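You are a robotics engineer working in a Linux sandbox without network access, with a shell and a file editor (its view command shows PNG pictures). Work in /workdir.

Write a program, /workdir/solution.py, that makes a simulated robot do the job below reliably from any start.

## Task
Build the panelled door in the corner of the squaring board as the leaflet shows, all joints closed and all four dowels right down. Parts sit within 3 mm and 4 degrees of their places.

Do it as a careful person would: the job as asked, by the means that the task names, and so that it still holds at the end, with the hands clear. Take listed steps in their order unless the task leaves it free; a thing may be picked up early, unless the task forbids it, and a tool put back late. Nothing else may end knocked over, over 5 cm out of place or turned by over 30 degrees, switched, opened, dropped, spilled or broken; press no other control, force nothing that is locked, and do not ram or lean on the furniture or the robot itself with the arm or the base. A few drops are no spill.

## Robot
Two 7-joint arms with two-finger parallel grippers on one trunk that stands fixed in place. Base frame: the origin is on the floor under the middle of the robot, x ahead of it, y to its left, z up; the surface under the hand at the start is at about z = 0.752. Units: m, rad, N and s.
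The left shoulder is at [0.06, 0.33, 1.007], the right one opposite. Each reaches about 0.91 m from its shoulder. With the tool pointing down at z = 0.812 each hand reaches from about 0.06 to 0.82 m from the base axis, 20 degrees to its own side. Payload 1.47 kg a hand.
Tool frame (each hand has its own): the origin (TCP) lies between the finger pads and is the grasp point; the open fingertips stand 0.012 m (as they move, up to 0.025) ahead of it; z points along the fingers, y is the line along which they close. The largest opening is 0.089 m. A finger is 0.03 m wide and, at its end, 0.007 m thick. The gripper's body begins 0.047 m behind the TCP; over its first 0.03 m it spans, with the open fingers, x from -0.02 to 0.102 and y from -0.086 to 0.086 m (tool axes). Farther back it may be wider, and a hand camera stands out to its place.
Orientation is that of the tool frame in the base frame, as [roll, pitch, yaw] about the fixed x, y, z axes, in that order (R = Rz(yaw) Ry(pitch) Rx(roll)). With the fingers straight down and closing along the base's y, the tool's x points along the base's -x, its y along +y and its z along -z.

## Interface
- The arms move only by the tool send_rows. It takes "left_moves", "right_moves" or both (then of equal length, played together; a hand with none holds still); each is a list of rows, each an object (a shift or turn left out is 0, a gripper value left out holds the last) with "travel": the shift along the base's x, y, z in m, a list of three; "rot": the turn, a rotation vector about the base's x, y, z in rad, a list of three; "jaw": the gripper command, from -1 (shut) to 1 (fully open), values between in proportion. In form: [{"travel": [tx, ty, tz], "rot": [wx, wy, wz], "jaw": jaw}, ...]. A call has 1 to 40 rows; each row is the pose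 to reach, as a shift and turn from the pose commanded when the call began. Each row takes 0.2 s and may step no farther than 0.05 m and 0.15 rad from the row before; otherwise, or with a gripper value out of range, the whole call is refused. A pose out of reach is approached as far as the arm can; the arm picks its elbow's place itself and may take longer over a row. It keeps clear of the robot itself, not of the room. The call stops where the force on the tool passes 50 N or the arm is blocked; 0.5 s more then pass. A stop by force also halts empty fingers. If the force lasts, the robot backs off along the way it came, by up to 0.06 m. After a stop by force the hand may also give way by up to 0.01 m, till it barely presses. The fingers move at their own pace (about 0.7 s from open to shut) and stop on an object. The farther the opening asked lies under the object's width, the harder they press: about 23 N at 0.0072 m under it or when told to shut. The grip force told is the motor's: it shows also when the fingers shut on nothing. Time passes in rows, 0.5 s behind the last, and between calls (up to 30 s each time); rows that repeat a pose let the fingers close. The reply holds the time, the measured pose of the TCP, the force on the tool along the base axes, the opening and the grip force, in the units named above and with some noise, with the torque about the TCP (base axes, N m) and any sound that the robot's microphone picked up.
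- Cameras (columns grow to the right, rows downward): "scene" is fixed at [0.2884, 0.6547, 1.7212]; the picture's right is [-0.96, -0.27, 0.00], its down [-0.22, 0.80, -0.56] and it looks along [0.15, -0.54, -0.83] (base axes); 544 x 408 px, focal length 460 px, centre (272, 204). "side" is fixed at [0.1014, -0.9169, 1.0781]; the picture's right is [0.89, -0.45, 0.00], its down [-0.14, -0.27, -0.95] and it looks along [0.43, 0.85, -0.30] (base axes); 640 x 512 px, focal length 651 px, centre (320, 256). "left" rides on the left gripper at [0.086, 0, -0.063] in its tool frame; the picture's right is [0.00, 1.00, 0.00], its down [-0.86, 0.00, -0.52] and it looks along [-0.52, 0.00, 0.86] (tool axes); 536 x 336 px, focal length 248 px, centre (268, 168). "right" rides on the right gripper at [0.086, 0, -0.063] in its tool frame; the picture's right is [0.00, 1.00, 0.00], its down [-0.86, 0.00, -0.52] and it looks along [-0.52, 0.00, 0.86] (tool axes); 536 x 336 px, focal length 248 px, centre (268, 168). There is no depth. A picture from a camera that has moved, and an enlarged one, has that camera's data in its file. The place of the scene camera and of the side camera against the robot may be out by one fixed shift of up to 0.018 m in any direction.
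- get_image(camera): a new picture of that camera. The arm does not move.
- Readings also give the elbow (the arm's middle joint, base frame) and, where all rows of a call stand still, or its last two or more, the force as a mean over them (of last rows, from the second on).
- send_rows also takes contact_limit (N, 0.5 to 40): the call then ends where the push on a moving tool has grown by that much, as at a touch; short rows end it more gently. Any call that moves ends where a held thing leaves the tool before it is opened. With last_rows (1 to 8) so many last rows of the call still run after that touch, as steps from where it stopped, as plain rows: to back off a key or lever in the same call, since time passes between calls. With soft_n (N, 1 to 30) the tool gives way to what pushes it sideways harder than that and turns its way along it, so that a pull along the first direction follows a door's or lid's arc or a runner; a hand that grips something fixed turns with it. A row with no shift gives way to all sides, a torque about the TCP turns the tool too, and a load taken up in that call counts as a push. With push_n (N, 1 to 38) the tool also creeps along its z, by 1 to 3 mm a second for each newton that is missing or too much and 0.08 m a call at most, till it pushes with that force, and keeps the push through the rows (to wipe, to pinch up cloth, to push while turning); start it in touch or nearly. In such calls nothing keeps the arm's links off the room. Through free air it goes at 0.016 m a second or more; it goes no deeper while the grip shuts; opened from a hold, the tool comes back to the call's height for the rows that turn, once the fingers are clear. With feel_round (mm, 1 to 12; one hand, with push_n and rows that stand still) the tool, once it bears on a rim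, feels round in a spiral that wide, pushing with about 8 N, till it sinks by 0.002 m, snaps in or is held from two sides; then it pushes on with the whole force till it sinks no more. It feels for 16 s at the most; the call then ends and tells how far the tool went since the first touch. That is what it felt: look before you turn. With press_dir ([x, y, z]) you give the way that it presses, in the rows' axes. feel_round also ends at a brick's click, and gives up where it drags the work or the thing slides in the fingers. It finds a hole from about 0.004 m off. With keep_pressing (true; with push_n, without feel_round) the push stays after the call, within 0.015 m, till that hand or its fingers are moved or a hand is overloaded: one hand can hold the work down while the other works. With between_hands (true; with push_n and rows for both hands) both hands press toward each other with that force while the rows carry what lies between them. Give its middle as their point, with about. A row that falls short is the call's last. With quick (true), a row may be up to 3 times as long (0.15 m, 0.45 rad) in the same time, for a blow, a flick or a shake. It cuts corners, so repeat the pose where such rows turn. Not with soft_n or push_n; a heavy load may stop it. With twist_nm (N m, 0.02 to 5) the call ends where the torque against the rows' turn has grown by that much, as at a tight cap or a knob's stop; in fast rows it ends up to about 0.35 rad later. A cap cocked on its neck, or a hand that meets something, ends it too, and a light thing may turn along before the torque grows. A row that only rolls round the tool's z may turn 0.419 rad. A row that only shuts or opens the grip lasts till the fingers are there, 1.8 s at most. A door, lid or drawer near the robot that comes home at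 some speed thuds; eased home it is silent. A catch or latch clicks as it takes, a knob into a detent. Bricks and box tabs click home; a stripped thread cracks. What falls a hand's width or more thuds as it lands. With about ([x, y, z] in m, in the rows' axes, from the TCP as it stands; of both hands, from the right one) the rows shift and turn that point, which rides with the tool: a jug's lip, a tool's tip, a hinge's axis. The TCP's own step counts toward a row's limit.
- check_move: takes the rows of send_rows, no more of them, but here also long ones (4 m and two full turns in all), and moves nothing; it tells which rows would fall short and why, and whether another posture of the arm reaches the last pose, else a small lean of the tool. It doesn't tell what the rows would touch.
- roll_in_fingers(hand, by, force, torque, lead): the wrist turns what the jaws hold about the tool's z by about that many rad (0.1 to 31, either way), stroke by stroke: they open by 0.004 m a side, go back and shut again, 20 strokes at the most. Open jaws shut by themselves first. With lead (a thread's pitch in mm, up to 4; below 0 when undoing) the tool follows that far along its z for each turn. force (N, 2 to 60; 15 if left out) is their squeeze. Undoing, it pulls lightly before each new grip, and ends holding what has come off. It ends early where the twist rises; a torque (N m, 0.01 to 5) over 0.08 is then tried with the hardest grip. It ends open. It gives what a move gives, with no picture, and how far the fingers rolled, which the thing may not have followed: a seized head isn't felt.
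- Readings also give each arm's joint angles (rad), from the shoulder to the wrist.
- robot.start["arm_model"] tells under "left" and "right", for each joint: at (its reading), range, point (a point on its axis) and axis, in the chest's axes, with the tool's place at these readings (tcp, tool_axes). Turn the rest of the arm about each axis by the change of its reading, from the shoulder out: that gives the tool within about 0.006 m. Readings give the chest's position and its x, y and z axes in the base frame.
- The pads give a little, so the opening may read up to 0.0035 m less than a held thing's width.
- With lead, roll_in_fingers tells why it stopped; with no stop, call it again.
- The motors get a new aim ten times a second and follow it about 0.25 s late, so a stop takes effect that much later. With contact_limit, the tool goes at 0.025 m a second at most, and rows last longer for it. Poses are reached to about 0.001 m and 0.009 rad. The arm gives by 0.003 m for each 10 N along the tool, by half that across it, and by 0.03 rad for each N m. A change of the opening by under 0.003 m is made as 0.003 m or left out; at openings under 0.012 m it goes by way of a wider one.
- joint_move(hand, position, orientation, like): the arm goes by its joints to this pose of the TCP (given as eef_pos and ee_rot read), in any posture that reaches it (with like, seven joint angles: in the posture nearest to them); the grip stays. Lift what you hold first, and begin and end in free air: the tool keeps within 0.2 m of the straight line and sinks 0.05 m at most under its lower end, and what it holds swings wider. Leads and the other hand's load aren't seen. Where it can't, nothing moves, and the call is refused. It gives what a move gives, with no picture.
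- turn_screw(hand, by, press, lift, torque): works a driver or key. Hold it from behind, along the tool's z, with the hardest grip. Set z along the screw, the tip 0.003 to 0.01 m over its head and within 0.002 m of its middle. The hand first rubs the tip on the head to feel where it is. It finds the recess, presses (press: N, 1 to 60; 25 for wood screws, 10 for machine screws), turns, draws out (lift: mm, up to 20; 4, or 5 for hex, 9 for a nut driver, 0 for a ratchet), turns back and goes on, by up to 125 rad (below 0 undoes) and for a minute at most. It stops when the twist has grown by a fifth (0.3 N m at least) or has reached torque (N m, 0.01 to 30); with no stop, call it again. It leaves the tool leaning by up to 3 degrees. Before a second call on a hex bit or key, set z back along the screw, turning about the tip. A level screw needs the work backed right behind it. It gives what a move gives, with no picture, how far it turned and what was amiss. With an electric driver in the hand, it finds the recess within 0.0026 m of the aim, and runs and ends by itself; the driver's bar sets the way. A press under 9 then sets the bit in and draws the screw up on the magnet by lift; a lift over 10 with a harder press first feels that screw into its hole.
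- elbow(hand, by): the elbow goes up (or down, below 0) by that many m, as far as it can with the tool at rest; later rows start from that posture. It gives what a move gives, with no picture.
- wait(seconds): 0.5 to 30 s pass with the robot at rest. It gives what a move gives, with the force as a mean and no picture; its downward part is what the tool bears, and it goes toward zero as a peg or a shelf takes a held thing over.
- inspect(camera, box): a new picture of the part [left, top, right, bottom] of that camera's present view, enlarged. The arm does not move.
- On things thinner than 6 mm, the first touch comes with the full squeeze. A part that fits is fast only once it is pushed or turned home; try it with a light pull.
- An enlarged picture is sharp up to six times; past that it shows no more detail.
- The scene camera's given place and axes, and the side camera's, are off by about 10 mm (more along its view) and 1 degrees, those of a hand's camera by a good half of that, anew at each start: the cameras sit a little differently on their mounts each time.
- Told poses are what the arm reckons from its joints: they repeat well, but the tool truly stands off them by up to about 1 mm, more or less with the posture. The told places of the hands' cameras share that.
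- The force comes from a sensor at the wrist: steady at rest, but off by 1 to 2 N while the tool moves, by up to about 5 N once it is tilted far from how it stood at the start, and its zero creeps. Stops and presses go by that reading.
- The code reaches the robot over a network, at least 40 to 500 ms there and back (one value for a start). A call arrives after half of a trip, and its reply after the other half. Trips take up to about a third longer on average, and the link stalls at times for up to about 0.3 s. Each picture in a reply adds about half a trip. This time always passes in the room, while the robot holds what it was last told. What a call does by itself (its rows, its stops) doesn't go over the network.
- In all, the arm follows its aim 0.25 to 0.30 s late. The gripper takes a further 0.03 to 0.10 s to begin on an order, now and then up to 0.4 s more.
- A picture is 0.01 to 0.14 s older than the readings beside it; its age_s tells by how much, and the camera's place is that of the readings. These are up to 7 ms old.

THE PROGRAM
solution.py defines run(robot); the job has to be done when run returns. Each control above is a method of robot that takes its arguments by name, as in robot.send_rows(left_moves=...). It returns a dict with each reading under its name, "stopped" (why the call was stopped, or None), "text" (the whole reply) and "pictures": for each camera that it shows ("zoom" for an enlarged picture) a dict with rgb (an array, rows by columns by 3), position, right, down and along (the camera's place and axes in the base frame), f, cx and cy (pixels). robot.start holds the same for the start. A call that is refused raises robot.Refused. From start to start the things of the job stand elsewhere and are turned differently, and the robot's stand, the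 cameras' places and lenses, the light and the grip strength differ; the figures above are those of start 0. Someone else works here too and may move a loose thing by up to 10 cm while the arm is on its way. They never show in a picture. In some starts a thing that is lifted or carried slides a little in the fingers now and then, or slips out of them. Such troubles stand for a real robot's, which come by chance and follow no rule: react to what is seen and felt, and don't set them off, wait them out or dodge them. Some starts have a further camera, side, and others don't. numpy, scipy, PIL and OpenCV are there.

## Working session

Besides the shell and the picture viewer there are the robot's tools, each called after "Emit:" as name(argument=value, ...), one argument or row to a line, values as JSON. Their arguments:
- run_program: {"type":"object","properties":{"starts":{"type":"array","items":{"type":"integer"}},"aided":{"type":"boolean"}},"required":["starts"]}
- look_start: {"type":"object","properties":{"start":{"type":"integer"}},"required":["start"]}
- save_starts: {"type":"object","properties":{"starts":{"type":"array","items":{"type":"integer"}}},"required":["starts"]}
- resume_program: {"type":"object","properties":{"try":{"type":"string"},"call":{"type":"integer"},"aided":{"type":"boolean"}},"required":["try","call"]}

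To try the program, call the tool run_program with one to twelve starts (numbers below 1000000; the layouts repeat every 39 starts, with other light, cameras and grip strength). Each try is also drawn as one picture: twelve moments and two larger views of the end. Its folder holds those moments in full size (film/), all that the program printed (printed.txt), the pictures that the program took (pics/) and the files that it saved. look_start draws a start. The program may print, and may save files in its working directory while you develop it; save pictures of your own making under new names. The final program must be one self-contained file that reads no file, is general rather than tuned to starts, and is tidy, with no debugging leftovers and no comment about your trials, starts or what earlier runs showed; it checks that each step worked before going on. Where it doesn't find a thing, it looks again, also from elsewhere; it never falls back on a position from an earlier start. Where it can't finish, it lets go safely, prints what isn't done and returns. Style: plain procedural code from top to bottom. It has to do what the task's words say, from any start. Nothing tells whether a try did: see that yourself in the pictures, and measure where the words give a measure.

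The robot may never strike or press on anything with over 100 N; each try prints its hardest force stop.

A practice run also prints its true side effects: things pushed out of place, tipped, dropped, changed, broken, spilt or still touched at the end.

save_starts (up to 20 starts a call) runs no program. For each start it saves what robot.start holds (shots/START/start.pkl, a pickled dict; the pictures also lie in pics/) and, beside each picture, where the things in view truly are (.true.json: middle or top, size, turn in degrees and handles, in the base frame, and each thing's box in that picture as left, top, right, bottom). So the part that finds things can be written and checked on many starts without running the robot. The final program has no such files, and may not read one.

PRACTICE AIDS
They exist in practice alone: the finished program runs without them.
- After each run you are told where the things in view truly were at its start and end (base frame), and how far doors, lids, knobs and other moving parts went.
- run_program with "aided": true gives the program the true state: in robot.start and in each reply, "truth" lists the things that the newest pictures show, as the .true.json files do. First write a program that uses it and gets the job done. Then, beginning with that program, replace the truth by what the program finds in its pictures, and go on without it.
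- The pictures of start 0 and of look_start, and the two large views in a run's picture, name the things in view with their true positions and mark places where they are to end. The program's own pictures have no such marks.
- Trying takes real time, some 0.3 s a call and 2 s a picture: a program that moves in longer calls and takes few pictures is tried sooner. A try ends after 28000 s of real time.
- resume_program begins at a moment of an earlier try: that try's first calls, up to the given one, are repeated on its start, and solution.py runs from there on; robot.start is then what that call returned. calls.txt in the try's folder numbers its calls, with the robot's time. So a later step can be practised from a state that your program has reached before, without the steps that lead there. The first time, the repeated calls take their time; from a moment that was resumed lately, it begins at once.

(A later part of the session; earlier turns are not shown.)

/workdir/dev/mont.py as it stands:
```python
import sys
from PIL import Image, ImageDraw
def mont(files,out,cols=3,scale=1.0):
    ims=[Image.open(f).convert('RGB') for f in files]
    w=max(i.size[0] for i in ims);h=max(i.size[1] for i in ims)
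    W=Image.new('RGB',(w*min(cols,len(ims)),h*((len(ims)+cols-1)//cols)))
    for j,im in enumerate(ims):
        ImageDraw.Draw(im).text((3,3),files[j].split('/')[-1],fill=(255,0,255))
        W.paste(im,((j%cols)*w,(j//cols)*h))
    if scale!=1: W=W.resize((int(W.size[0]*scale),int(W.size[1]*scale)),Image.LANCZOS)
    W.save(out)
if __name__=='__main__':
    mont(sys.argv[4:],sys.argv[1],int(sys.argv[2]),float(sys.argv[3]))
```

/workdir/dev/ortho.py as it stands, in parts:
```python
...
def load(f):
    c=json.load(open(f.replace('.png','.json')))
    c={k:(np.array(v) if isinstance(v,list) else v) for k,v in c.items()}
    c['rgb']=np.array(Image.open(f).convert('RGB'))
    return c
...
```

View /workdir/pics/m0.png

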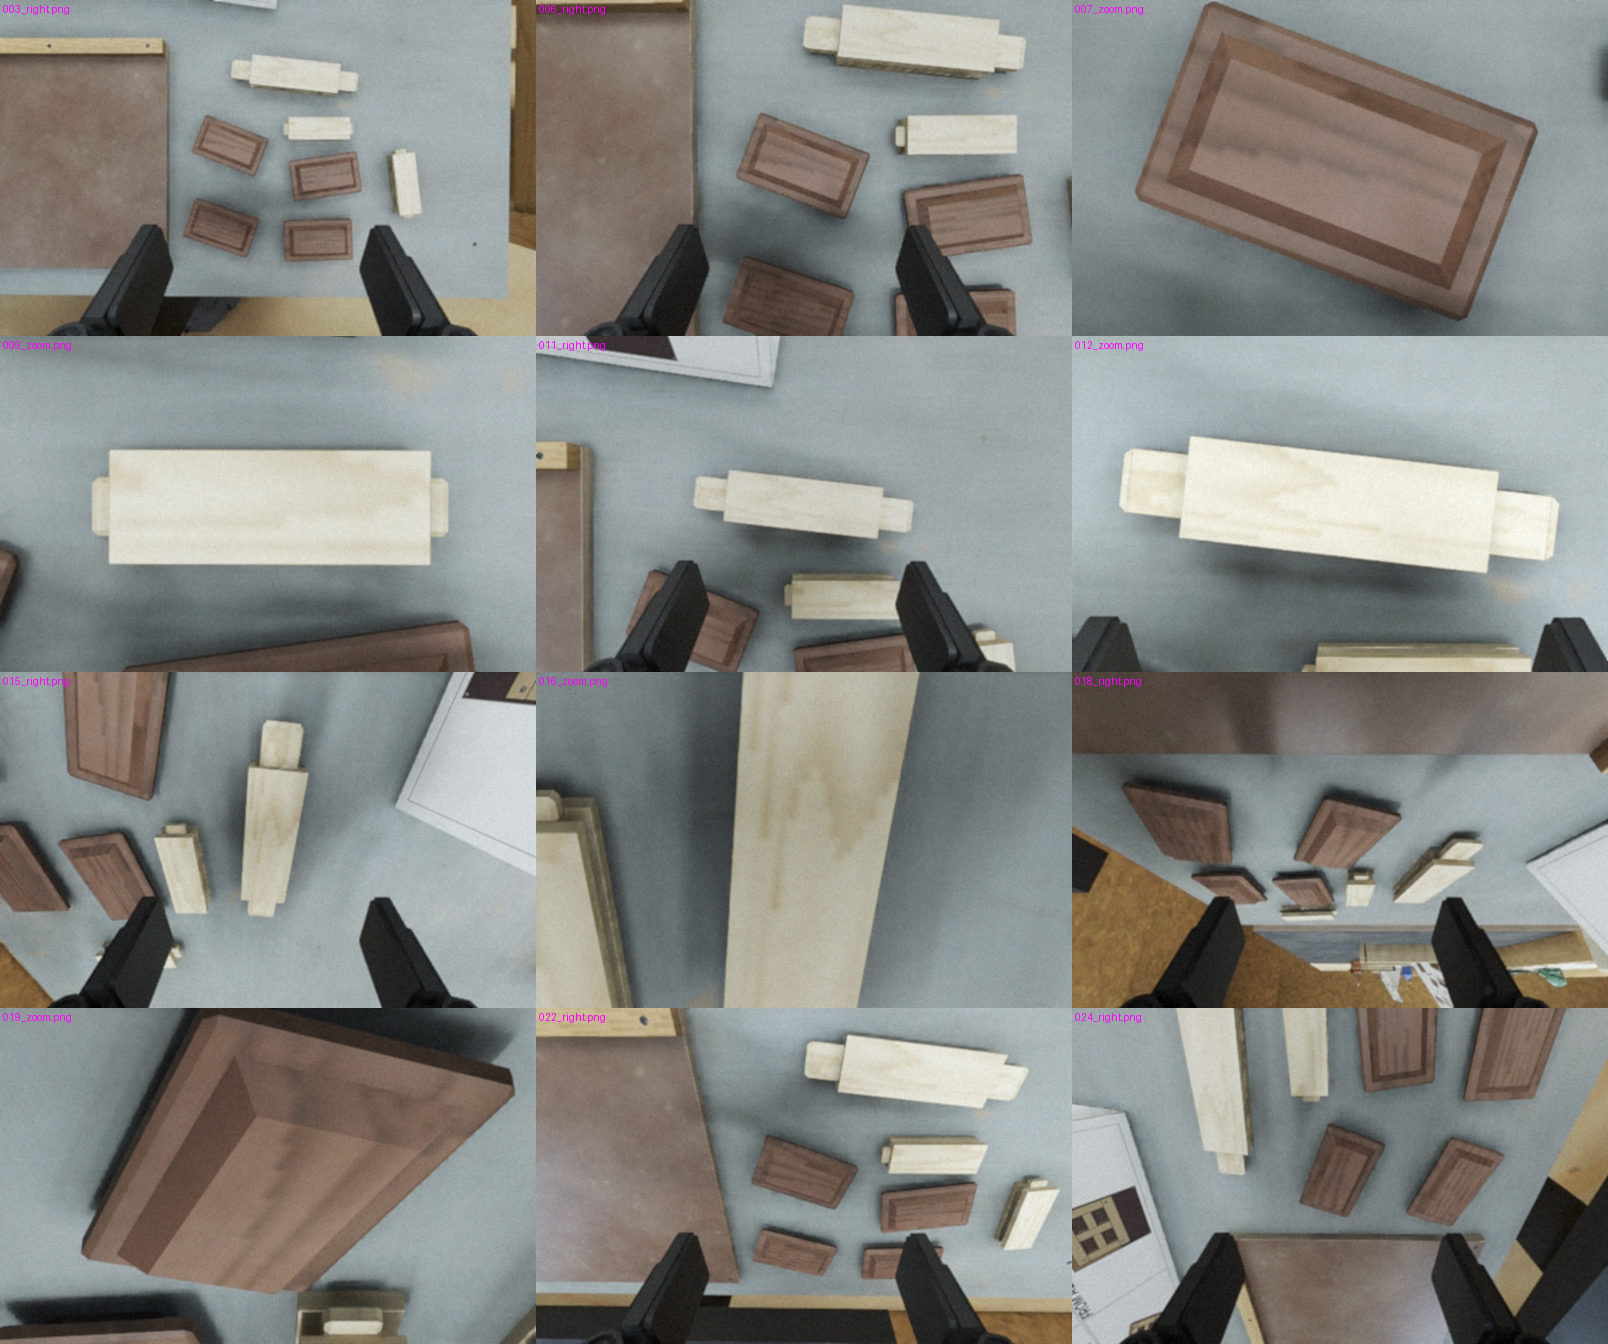

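View /workdir/pics/m1.png

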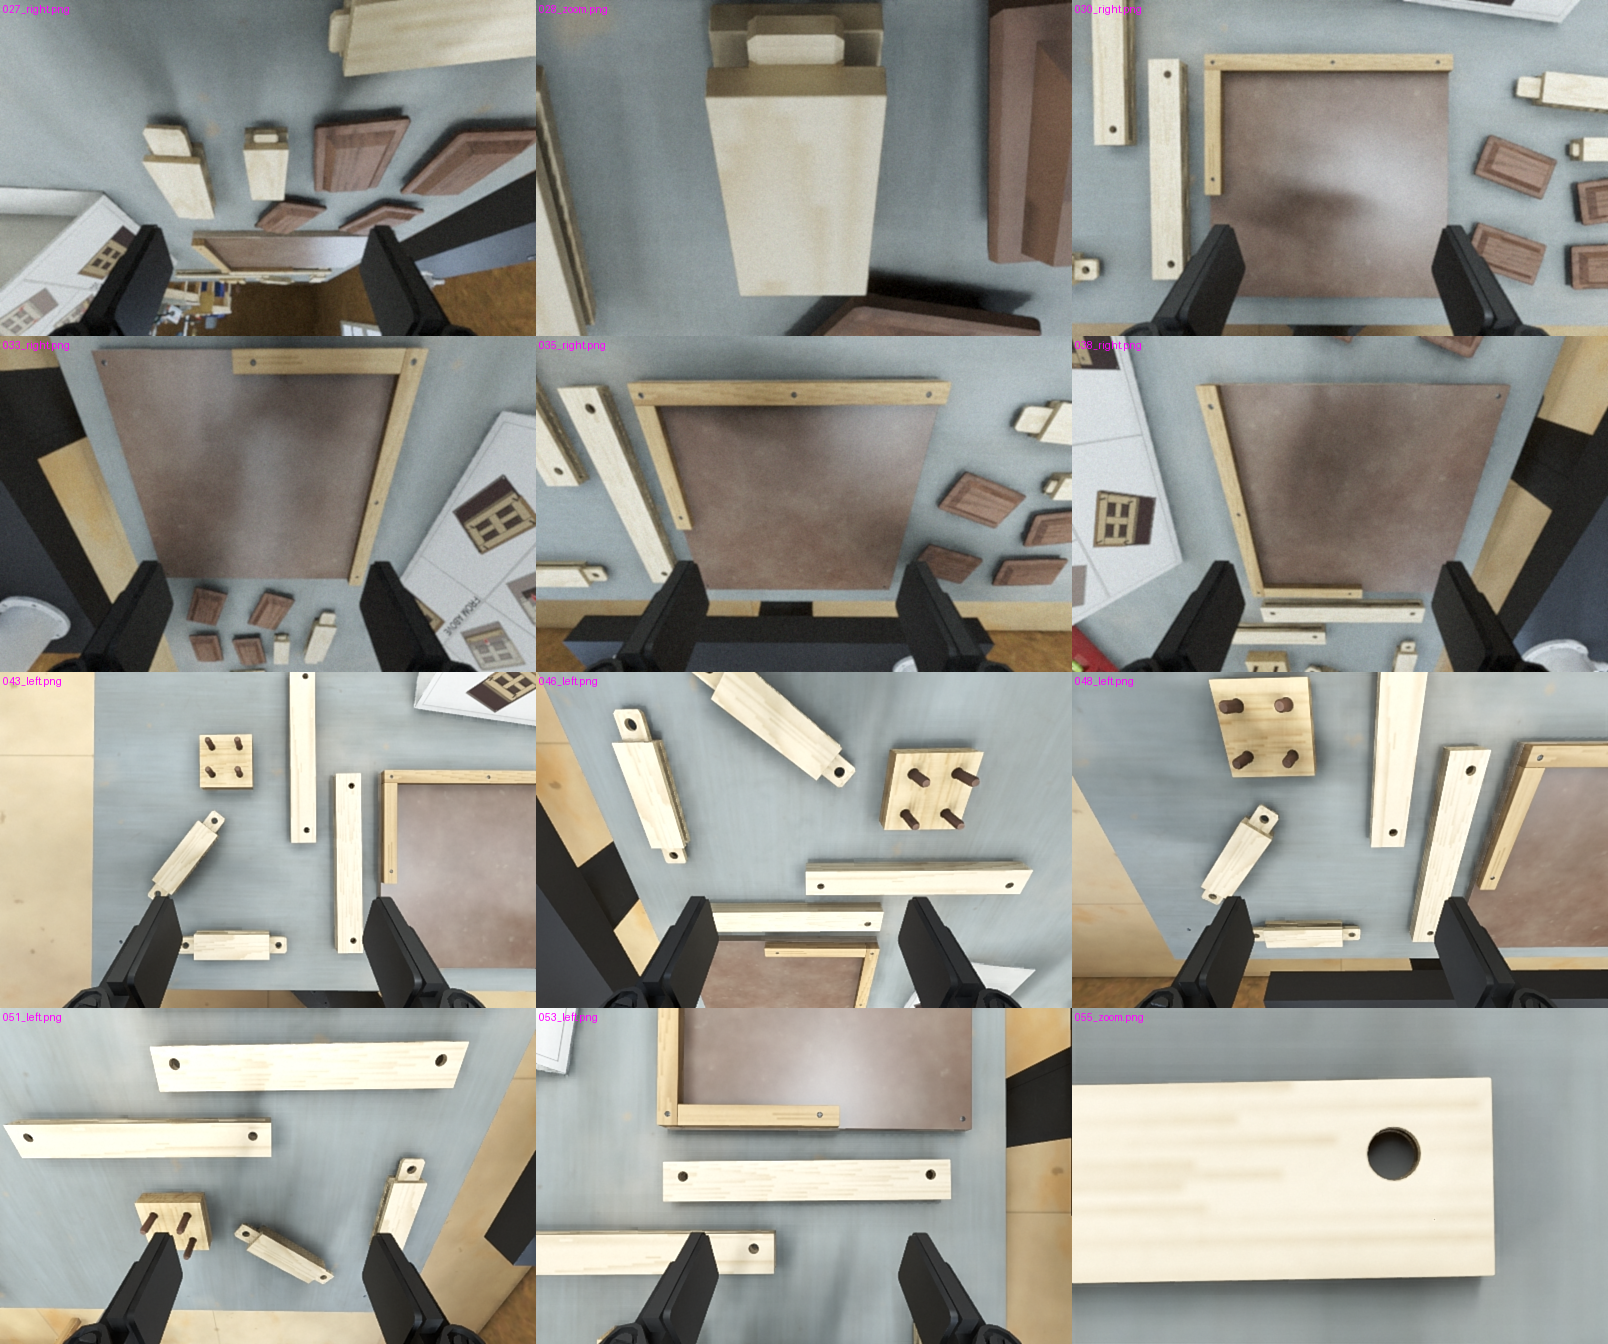

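View /workdir/pics/m2.png

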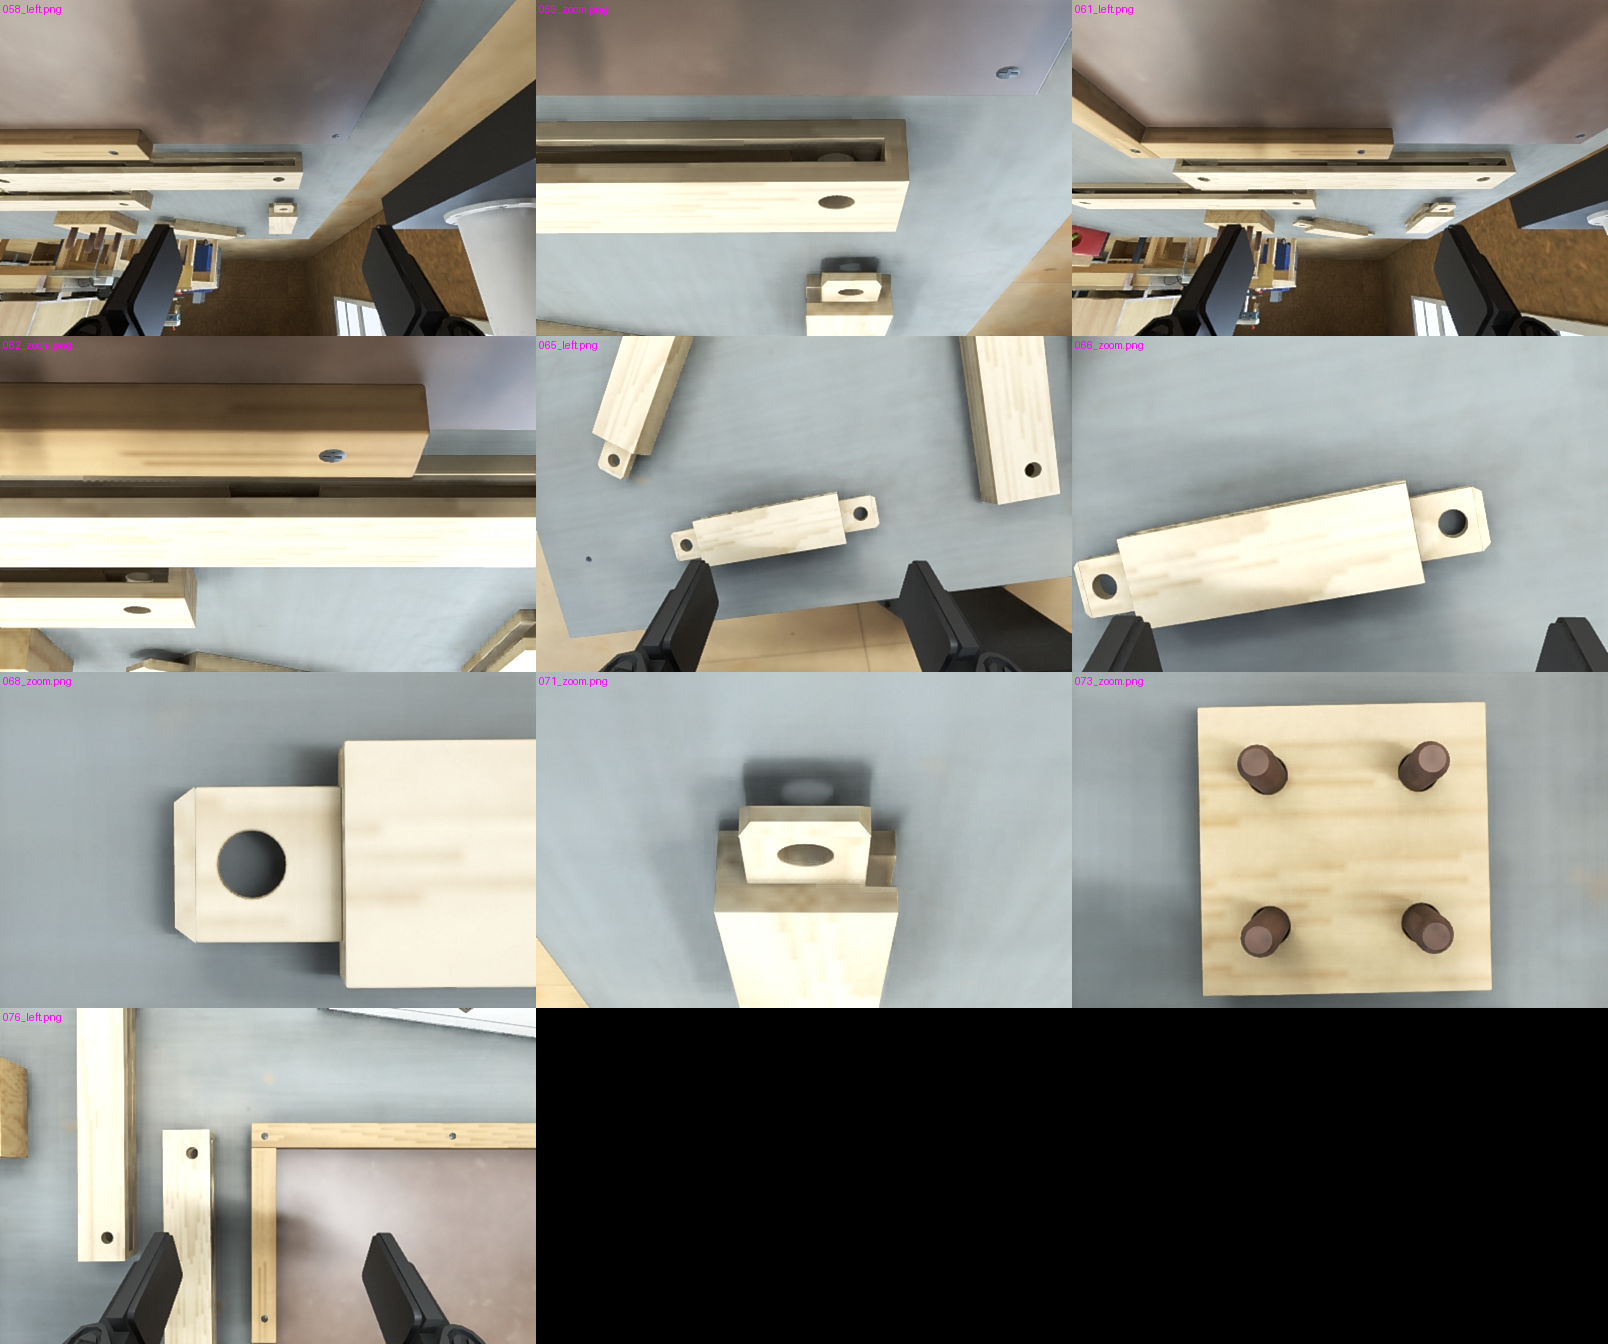

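```bash
cd /workdir; python3 dev/mont.py pics/m0.png 5 0.7 $(for i in $(seq 1 20); do echo shots/$((i%20))/pics/000_right.png; done); python3 dev/mont.py pics/m1.png 5 0.7 $(for i in $(seq 1 20); do echo shots/$((i%20))/pics/000_left.png; done)
```

```text
(no output)
```

View /workdir/pics/m0.png

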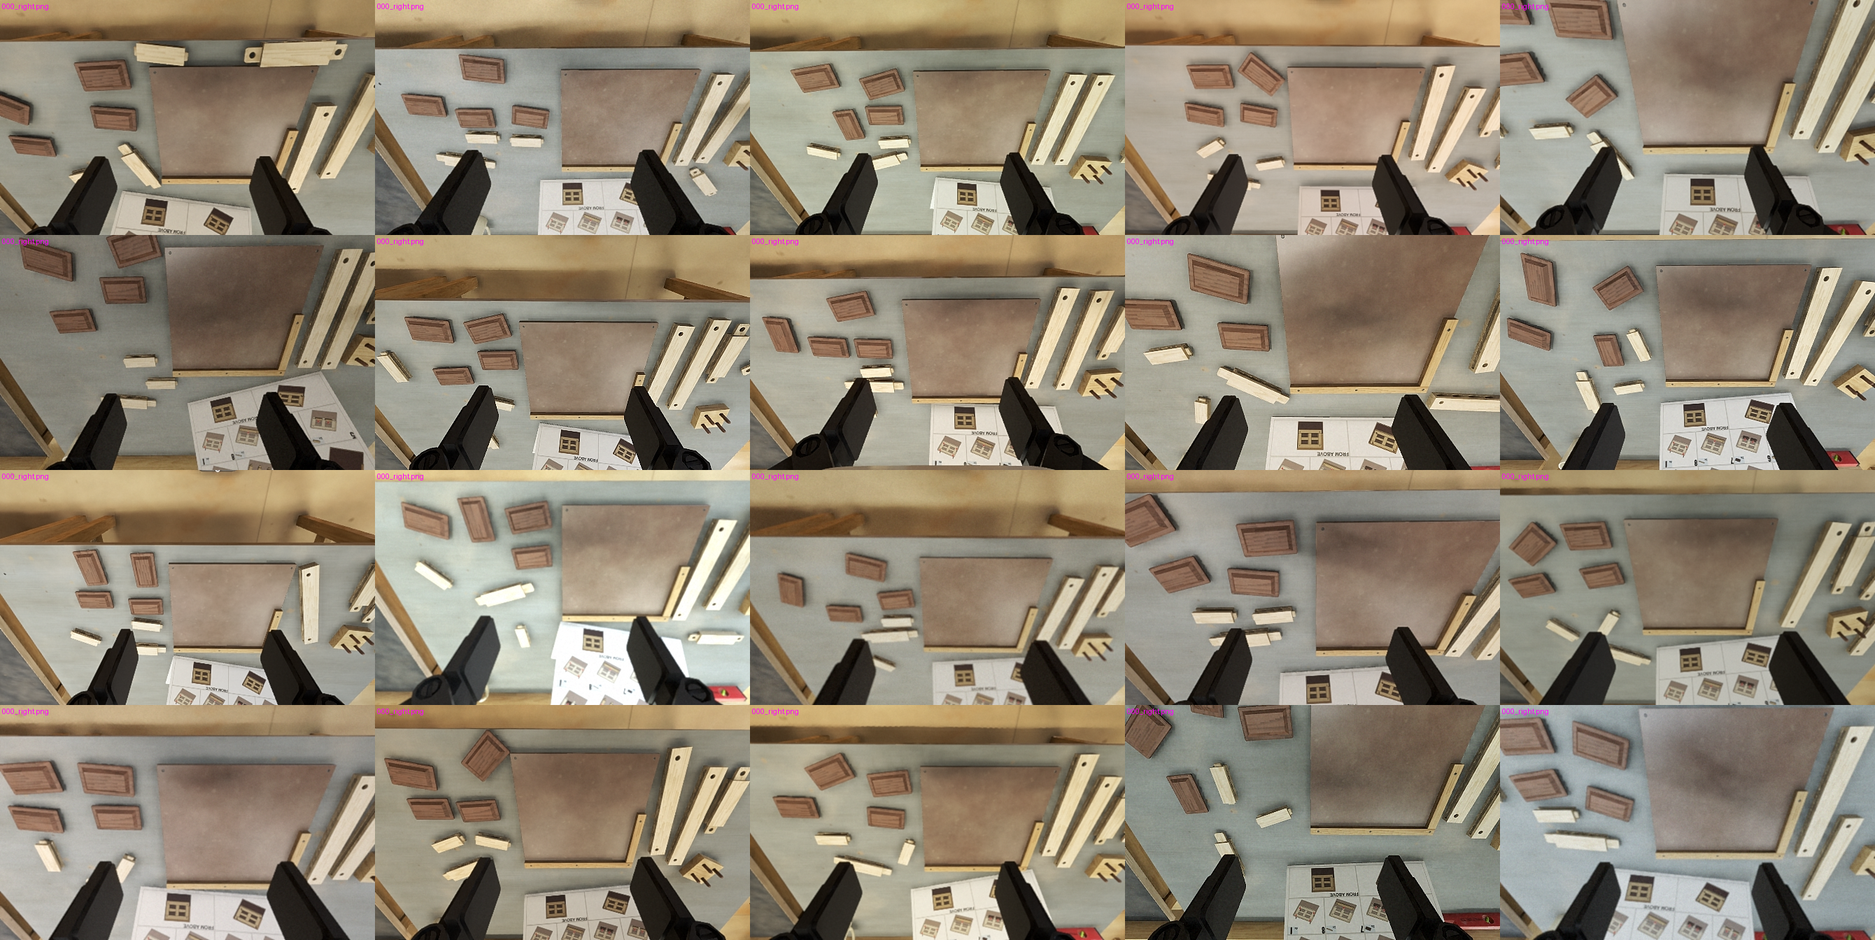

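View /workdir/pics/m1.png

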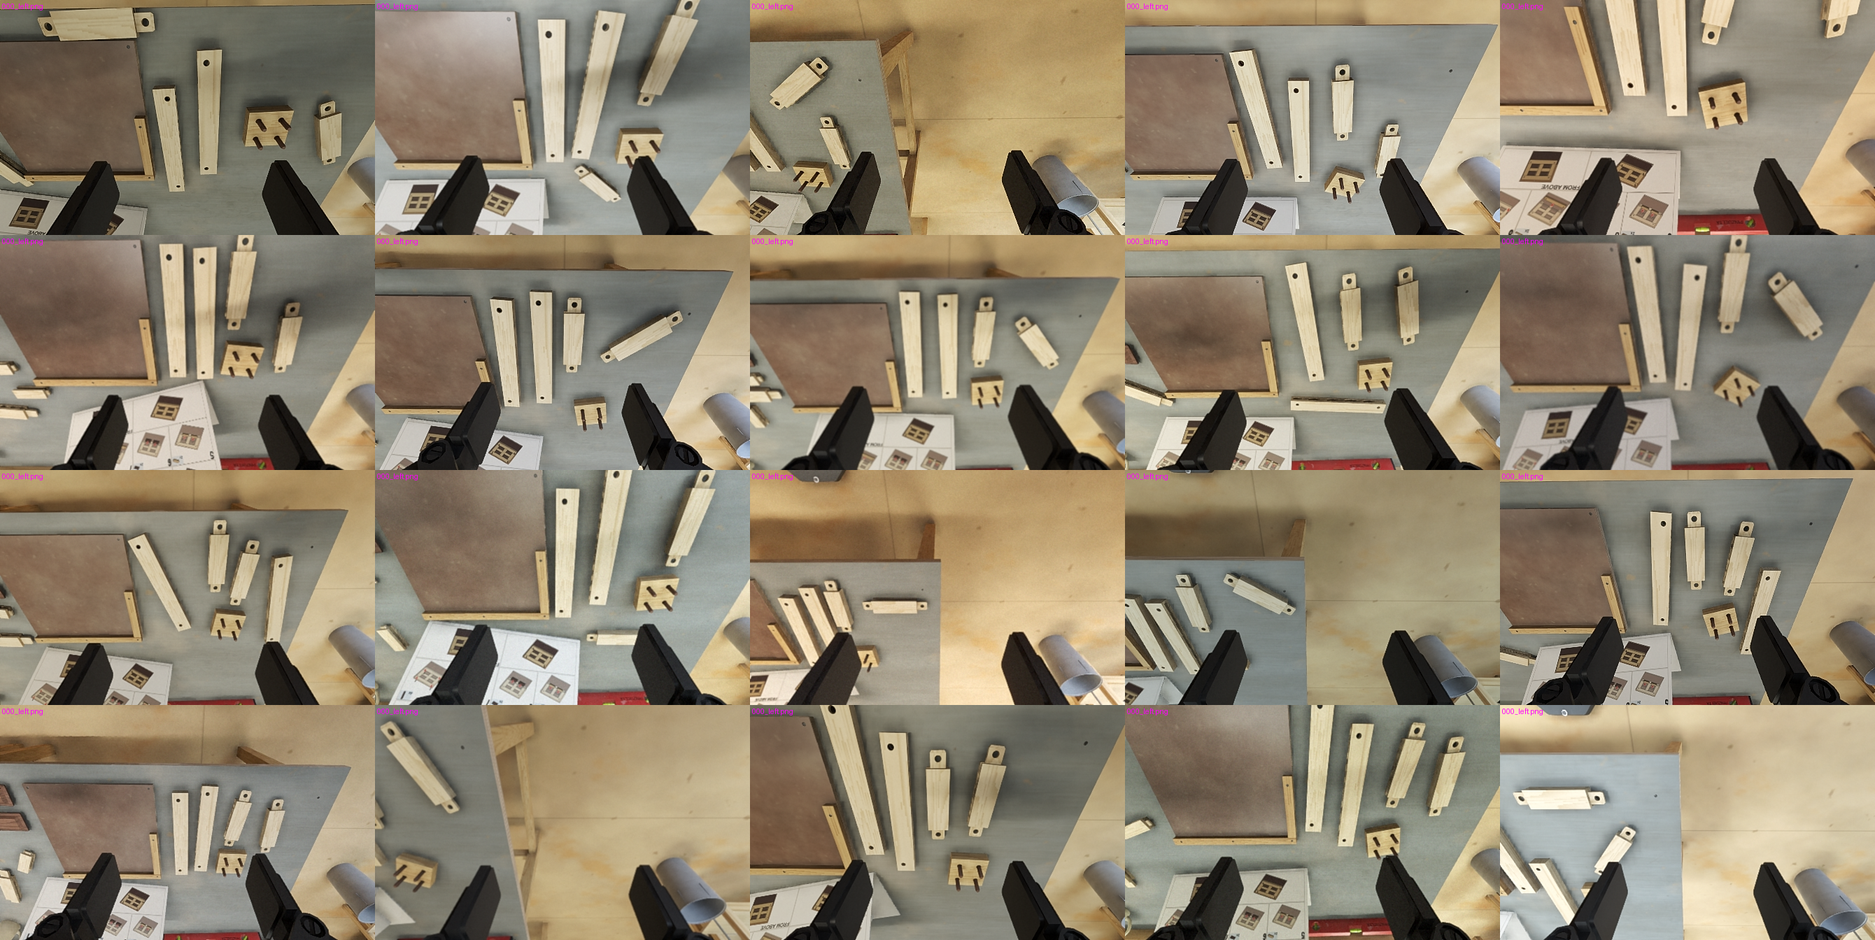

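```bash
cd /workdir; python3 - <<'E'
import json,glob,collections
C=collections.Counter()
for f in glob.glob('shots/*/pics/*.true.json'):
    for t in json.load(open(f))['things']: C[(t['name'],tuple(t['size']),t['centre'][2],t['tilt'])]+=1
print(C)
E
cat > dev/fit0.py <<'E'
import numpy as np, cv2, pickle
from scipy.spatial.transform import Rotation as Rot
from scipy.optimize import least_squares
from scipy.ndimage import gaussian_filter1d
from PIL import Image
D=dict(sL=.29,sW=.04,hx=.125,hy=-.005,hr=.0054,rB=.122,rW=.04,rL=.178,tW=.026,tz=.0135,thx=.076,thr=.0057,mB=.0845,mW=.03,mL=.097,mT=.016,pL=.097,pW=.058,pz=.013,
       fh=.016,fw=.02,fL=.30,fl=.16,bU=.31,bV=.30,bz=0.012,kS=.084,kH=.024,pfL=.068,pfW=.029,pbL=.082,pbW=.043)
def rect(a,b,z,ch,c=(0,0),m=0.002):
    P=[np.array([c[0]+sx*a/2,c[1]+sy*b/2,z]) for sx,sy in((1,1),(-1,1),(-1,-1),(1,-1))]
    return [(P[i],P[(i+1)%4],ch,m) for i in range(4)]
def ring(c,r,z,ch,n=10):
    A=-np.arange(n+1)*2*np.pi/n
    out=[]
    for a in A[:-1]:
        p=np.array([c[0]+r*np.cos(a),c[1]+r*np.sin(a),z]);t=np.array([np.sin(a),-np.cos(a),0])*0.0005
        out.append((p-t,p+t,ch,0))
    return out
def tenon(b,L,w,z,m=0.004):
    out=[]
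    for s in(1,-1):
        v=lambda x,y:np.array([s*x,s*y,z])
        out+=[(v(b/2+m,-w/2),v(L/2-.004,-w/2),0,0),(v(L/2,-w/2+.003),v(L/2,w/2-.003),0,0),(v(L/2-.004,w/2),v(b/2+m,w/2),0,0)]
    return out
def body(b,w,tw):
    E=rect(b,w,.02,0)
    out=[E[0],E[2]]
    for s in(1,-1):
        v=lambda x,y:np.array([s*x,s*y,.02])
        out+=[(v(b/2,-w/2+.0015),v(b/2,-w/2+.005),0,0),(v(b/2,w/2-.005),v(b/2,w/2-.0015),0,0)]
    return out
def edges(k,D):
    if k=='door stile': return rect(D['sL'],D['sW'],.02,0)+ring((D['hx'],D['hy']),D['hr'],.02,0)+ring((-D['hx'],D['hy']),D['hr'],.02,0)
    if k=='lock rail': return body(D['rB'],D['rW'],0)+tenon(D['rB'],D['rL'],D['tW'],D['tz'])
    if k=='end rail': return body(D['rB'],D['rW'],0)+tenon(D['rB'],D['rL'],D['tW'],D['tz'])+ring((D['thx'],0),D['thr'],D['tz'],0)+ring((-D['thx'],0),D['thr'],D['tz'],0)
    if k=='short muntin': return body(D['mB'],D['mW'],0)+[e for e in tenon(D['mB'],D['mL'],D['mT'],D['tz'])[1::3]]
    if k=='raised panel': return rect(D['pL'],D['pW'],D['pz'],2,m=.004)+rect(D['pfL'],D['pfW'],.02,0)+[(b,a,c,m) for a,b,c,m in rect(D['pbL'],D['pbW'],D['pz'],0)]
    if k=='peg holder': return rect(D['kS'],D['kS'],D['kH'],1)
    if k=='board':
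        z=D['bz']+D['fh'];w=D['fw']
        P=[np.array([x,y,z]) for x,y in((-w,-w),(D['fl'],-w),(D['fl'],0),(0,0),(0,D['fL']),(-w,D['fL']))]
        E=[(P[i],P[(i+1)%6],1,.003) for i in range(6)]
        Q=[np.array([x,y,D['bz']]) for x,y in((D['fl']+.02,-w),(D['bU'],-w),(D['bU'],D['bV']),(0.02,D['bV']))]
        return E+[(Q[i],Q[i+1],3,.003) for i in range(3)]
D0=dict(D)
def samples(k,D):
    P=[];T=[];C=[]
    for (a,b,ch,m),(a0,b0,_,_) in zip(edges(k,D),edges(k,D0)):
        L=np.linalg.norm(b-a);t=(b-a)/L
        L0=np.linalg.norm(b0-a0)
        n=max(1,int((L0-2*m)/0.006))
        for i in range(n):
            P.append(a+t*(m+(L-2*m)*(i+.5)/n));T.append(t*(L-2*m)/n/2);C.append(ch)
    return np.array(P),np.array(T),np.array(C)
def cam(c,k):
    R=np.array([c['right'],c['down'],c['along']]).T
    return R@Rot.from_rotvec(k[3:6]).as_matrix(),c['position']+R@k[:3]
def proj(c,k,P):
    R,p=cam(c,k);d=(P-p)@R
    xy=d[:,:2]/np.maximum(d[:,2:],1e-3)
    xy=xy*(1+k[7]*(xy**2).sum(1,keepdims=True))
    return xy*c['f']*(1+k[6])+[c['cx']-.5,c['cy']-.5]
def world(P,x,z=0.74):
    c,s=np.cos(x[2]),np.sin(x[2])
    return P@np.array([[c,s,0],[-s,c,0],[0,0,1]])+[x[0],x[1],z]
CH=np.array([[.5,.5,0],[1,0,-.7],[.5,-.5,-.5],[1,-1,0]])
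def measure(c,k,kind,x,R):
    P,T,C=samples(kind,D)
    img=c['rgb'].astype('f4')
    a=proj(c,k,world(P-T,x));b=proj(c,k,world(P+T,x));m=proj(c,k,world(P,x))
    t=(b-a);n=np.stack([t[:,1],-t[:,0]],1);n/=np.linalg.norm(n,axis=1,keepdims=True)+1e-9
    s=np.arange(-R-2,R+2.01,.5)
    G=m[:,None,None,:]+np.linspace(-.4,.4,5)[None,:,None,None]*t[:,None,None,:]+s[None,None,:,None]*n[:,None,None,:]
    ok=(G[...,0].min((1,2))>0)&(G[...,0].max((1,2))<535)&(G[...,1].min((1,2))>0)&(G[...,1].max((1,2))<335)
    V=cv2.remap(img,G[...,0].reshape(len(P)*5,-1).astype('f4'),G[...,1].reshape(len(P)*5,-1).astype('f4'),cv2.INTER_LINEAR).reshape(len(P),5,-1,3).mean(1)
    ok&=(V.max(2).min(1)>55)|(np.linalg.norm(T,axis=1)<.0006)
    v=np.einsum('nsc,nc->ns',V,CH[C])
    g=gaussian_filter1d(v,1.5,axis=1,order=1)[:,3:-3];s=s[3:-3]
    i=np.argmax(g*np.exp(-.5*(s/R)**2),1);i=np.clip(i,1,len(s)-2);r=np.arange(len(P))
    for _ in range(3): i=np.clip(i+np.argmax(np.stack([g[r,i-1],g[r,i],g[r,i+1]]),0)-1,1,len(s)-2)
    g0,g1,g2=g[r,i-1],g[r,i],g[r,i+1]
    ok&=(g1>1.5)&(g1>=g0)&(g1>=g2)
    off=s[i]+.5*.5*(g0-g2)/np.minimum(g0-2*g1+g2,-1e-6)
    return np.nonzero(ok)[0],(m+off[:,None]*n)[ok],n[ok]
def draw(c,k,objs,sc=2):
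    im=cv2.resize(c['rgb'],None,fx=sc,fy=sc,interpolation=cv2.INTER_CUBIC)
    for kind,x in objs:
        P,T,C=samples(kind,D)
        for u in proj(c,k,world(P,x)):
            if np.abs(u).max()<2000: cv2.circle(im,tuple(((u+.5)*sc*16-8).astype(int)),16,(255,0,255),-1,cv2.LINE_AA,4)
    return im
if __name__=='__main__':
    sh=pickle.load(open('runs/005_start0/shots.pkl','rb'))
    T={}
    for s in sh:
        for t in s[3]: T[(t['name'],tuple(t['centre']))]=t
    objs=[[t['name'],np.array([*t['centre'][:2],np.radians(t['yaw']+(90 if 'rail' in t['name'] else 0))])] for t in T.values() if t['name'] not in('leaflet','walnut dowel')]
    objs.append(['board',np.array([0.652,0.095,np.pi])])
    K={'left':np.zeros(8),'right':np.zeros(8)}
    pickle.dump(objs,open('dev/objs.pkl','wb'))
    Image.fromarray(np.vstack([np.hstack([draw(sh[i][2],K[sh[i][0]],objs) for i in r]) for r in((0,14),(18,33))])).save('pics/m0.png')
E
python3 dev/fit0.py
```

```text
Counter({('raised panel', (0.097, 0.058, 0.02), 0.75, 0): 320, ('walnut dowel', (0.01, 0.01, 0.05), 0.771, 0): 320, ('door stile', (0.29, 0.04, 0.02), 0.75, 0): 160, ('end rail', (0.04, 0.178, 0.02), 0.75, 0): 160, ('short muntin', (0.097, 0.03, 0.02), 0.75, 0): 160, ('lock rail', (0.04, 0.178, 0.02), 0.75, 0): 80, ('peg holder', (0.084, 0.084, 0.024), 0.752, 0): 56, ('leaflet', (0.42, 0.193, 0.265), 0.873, 0): 4})
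```

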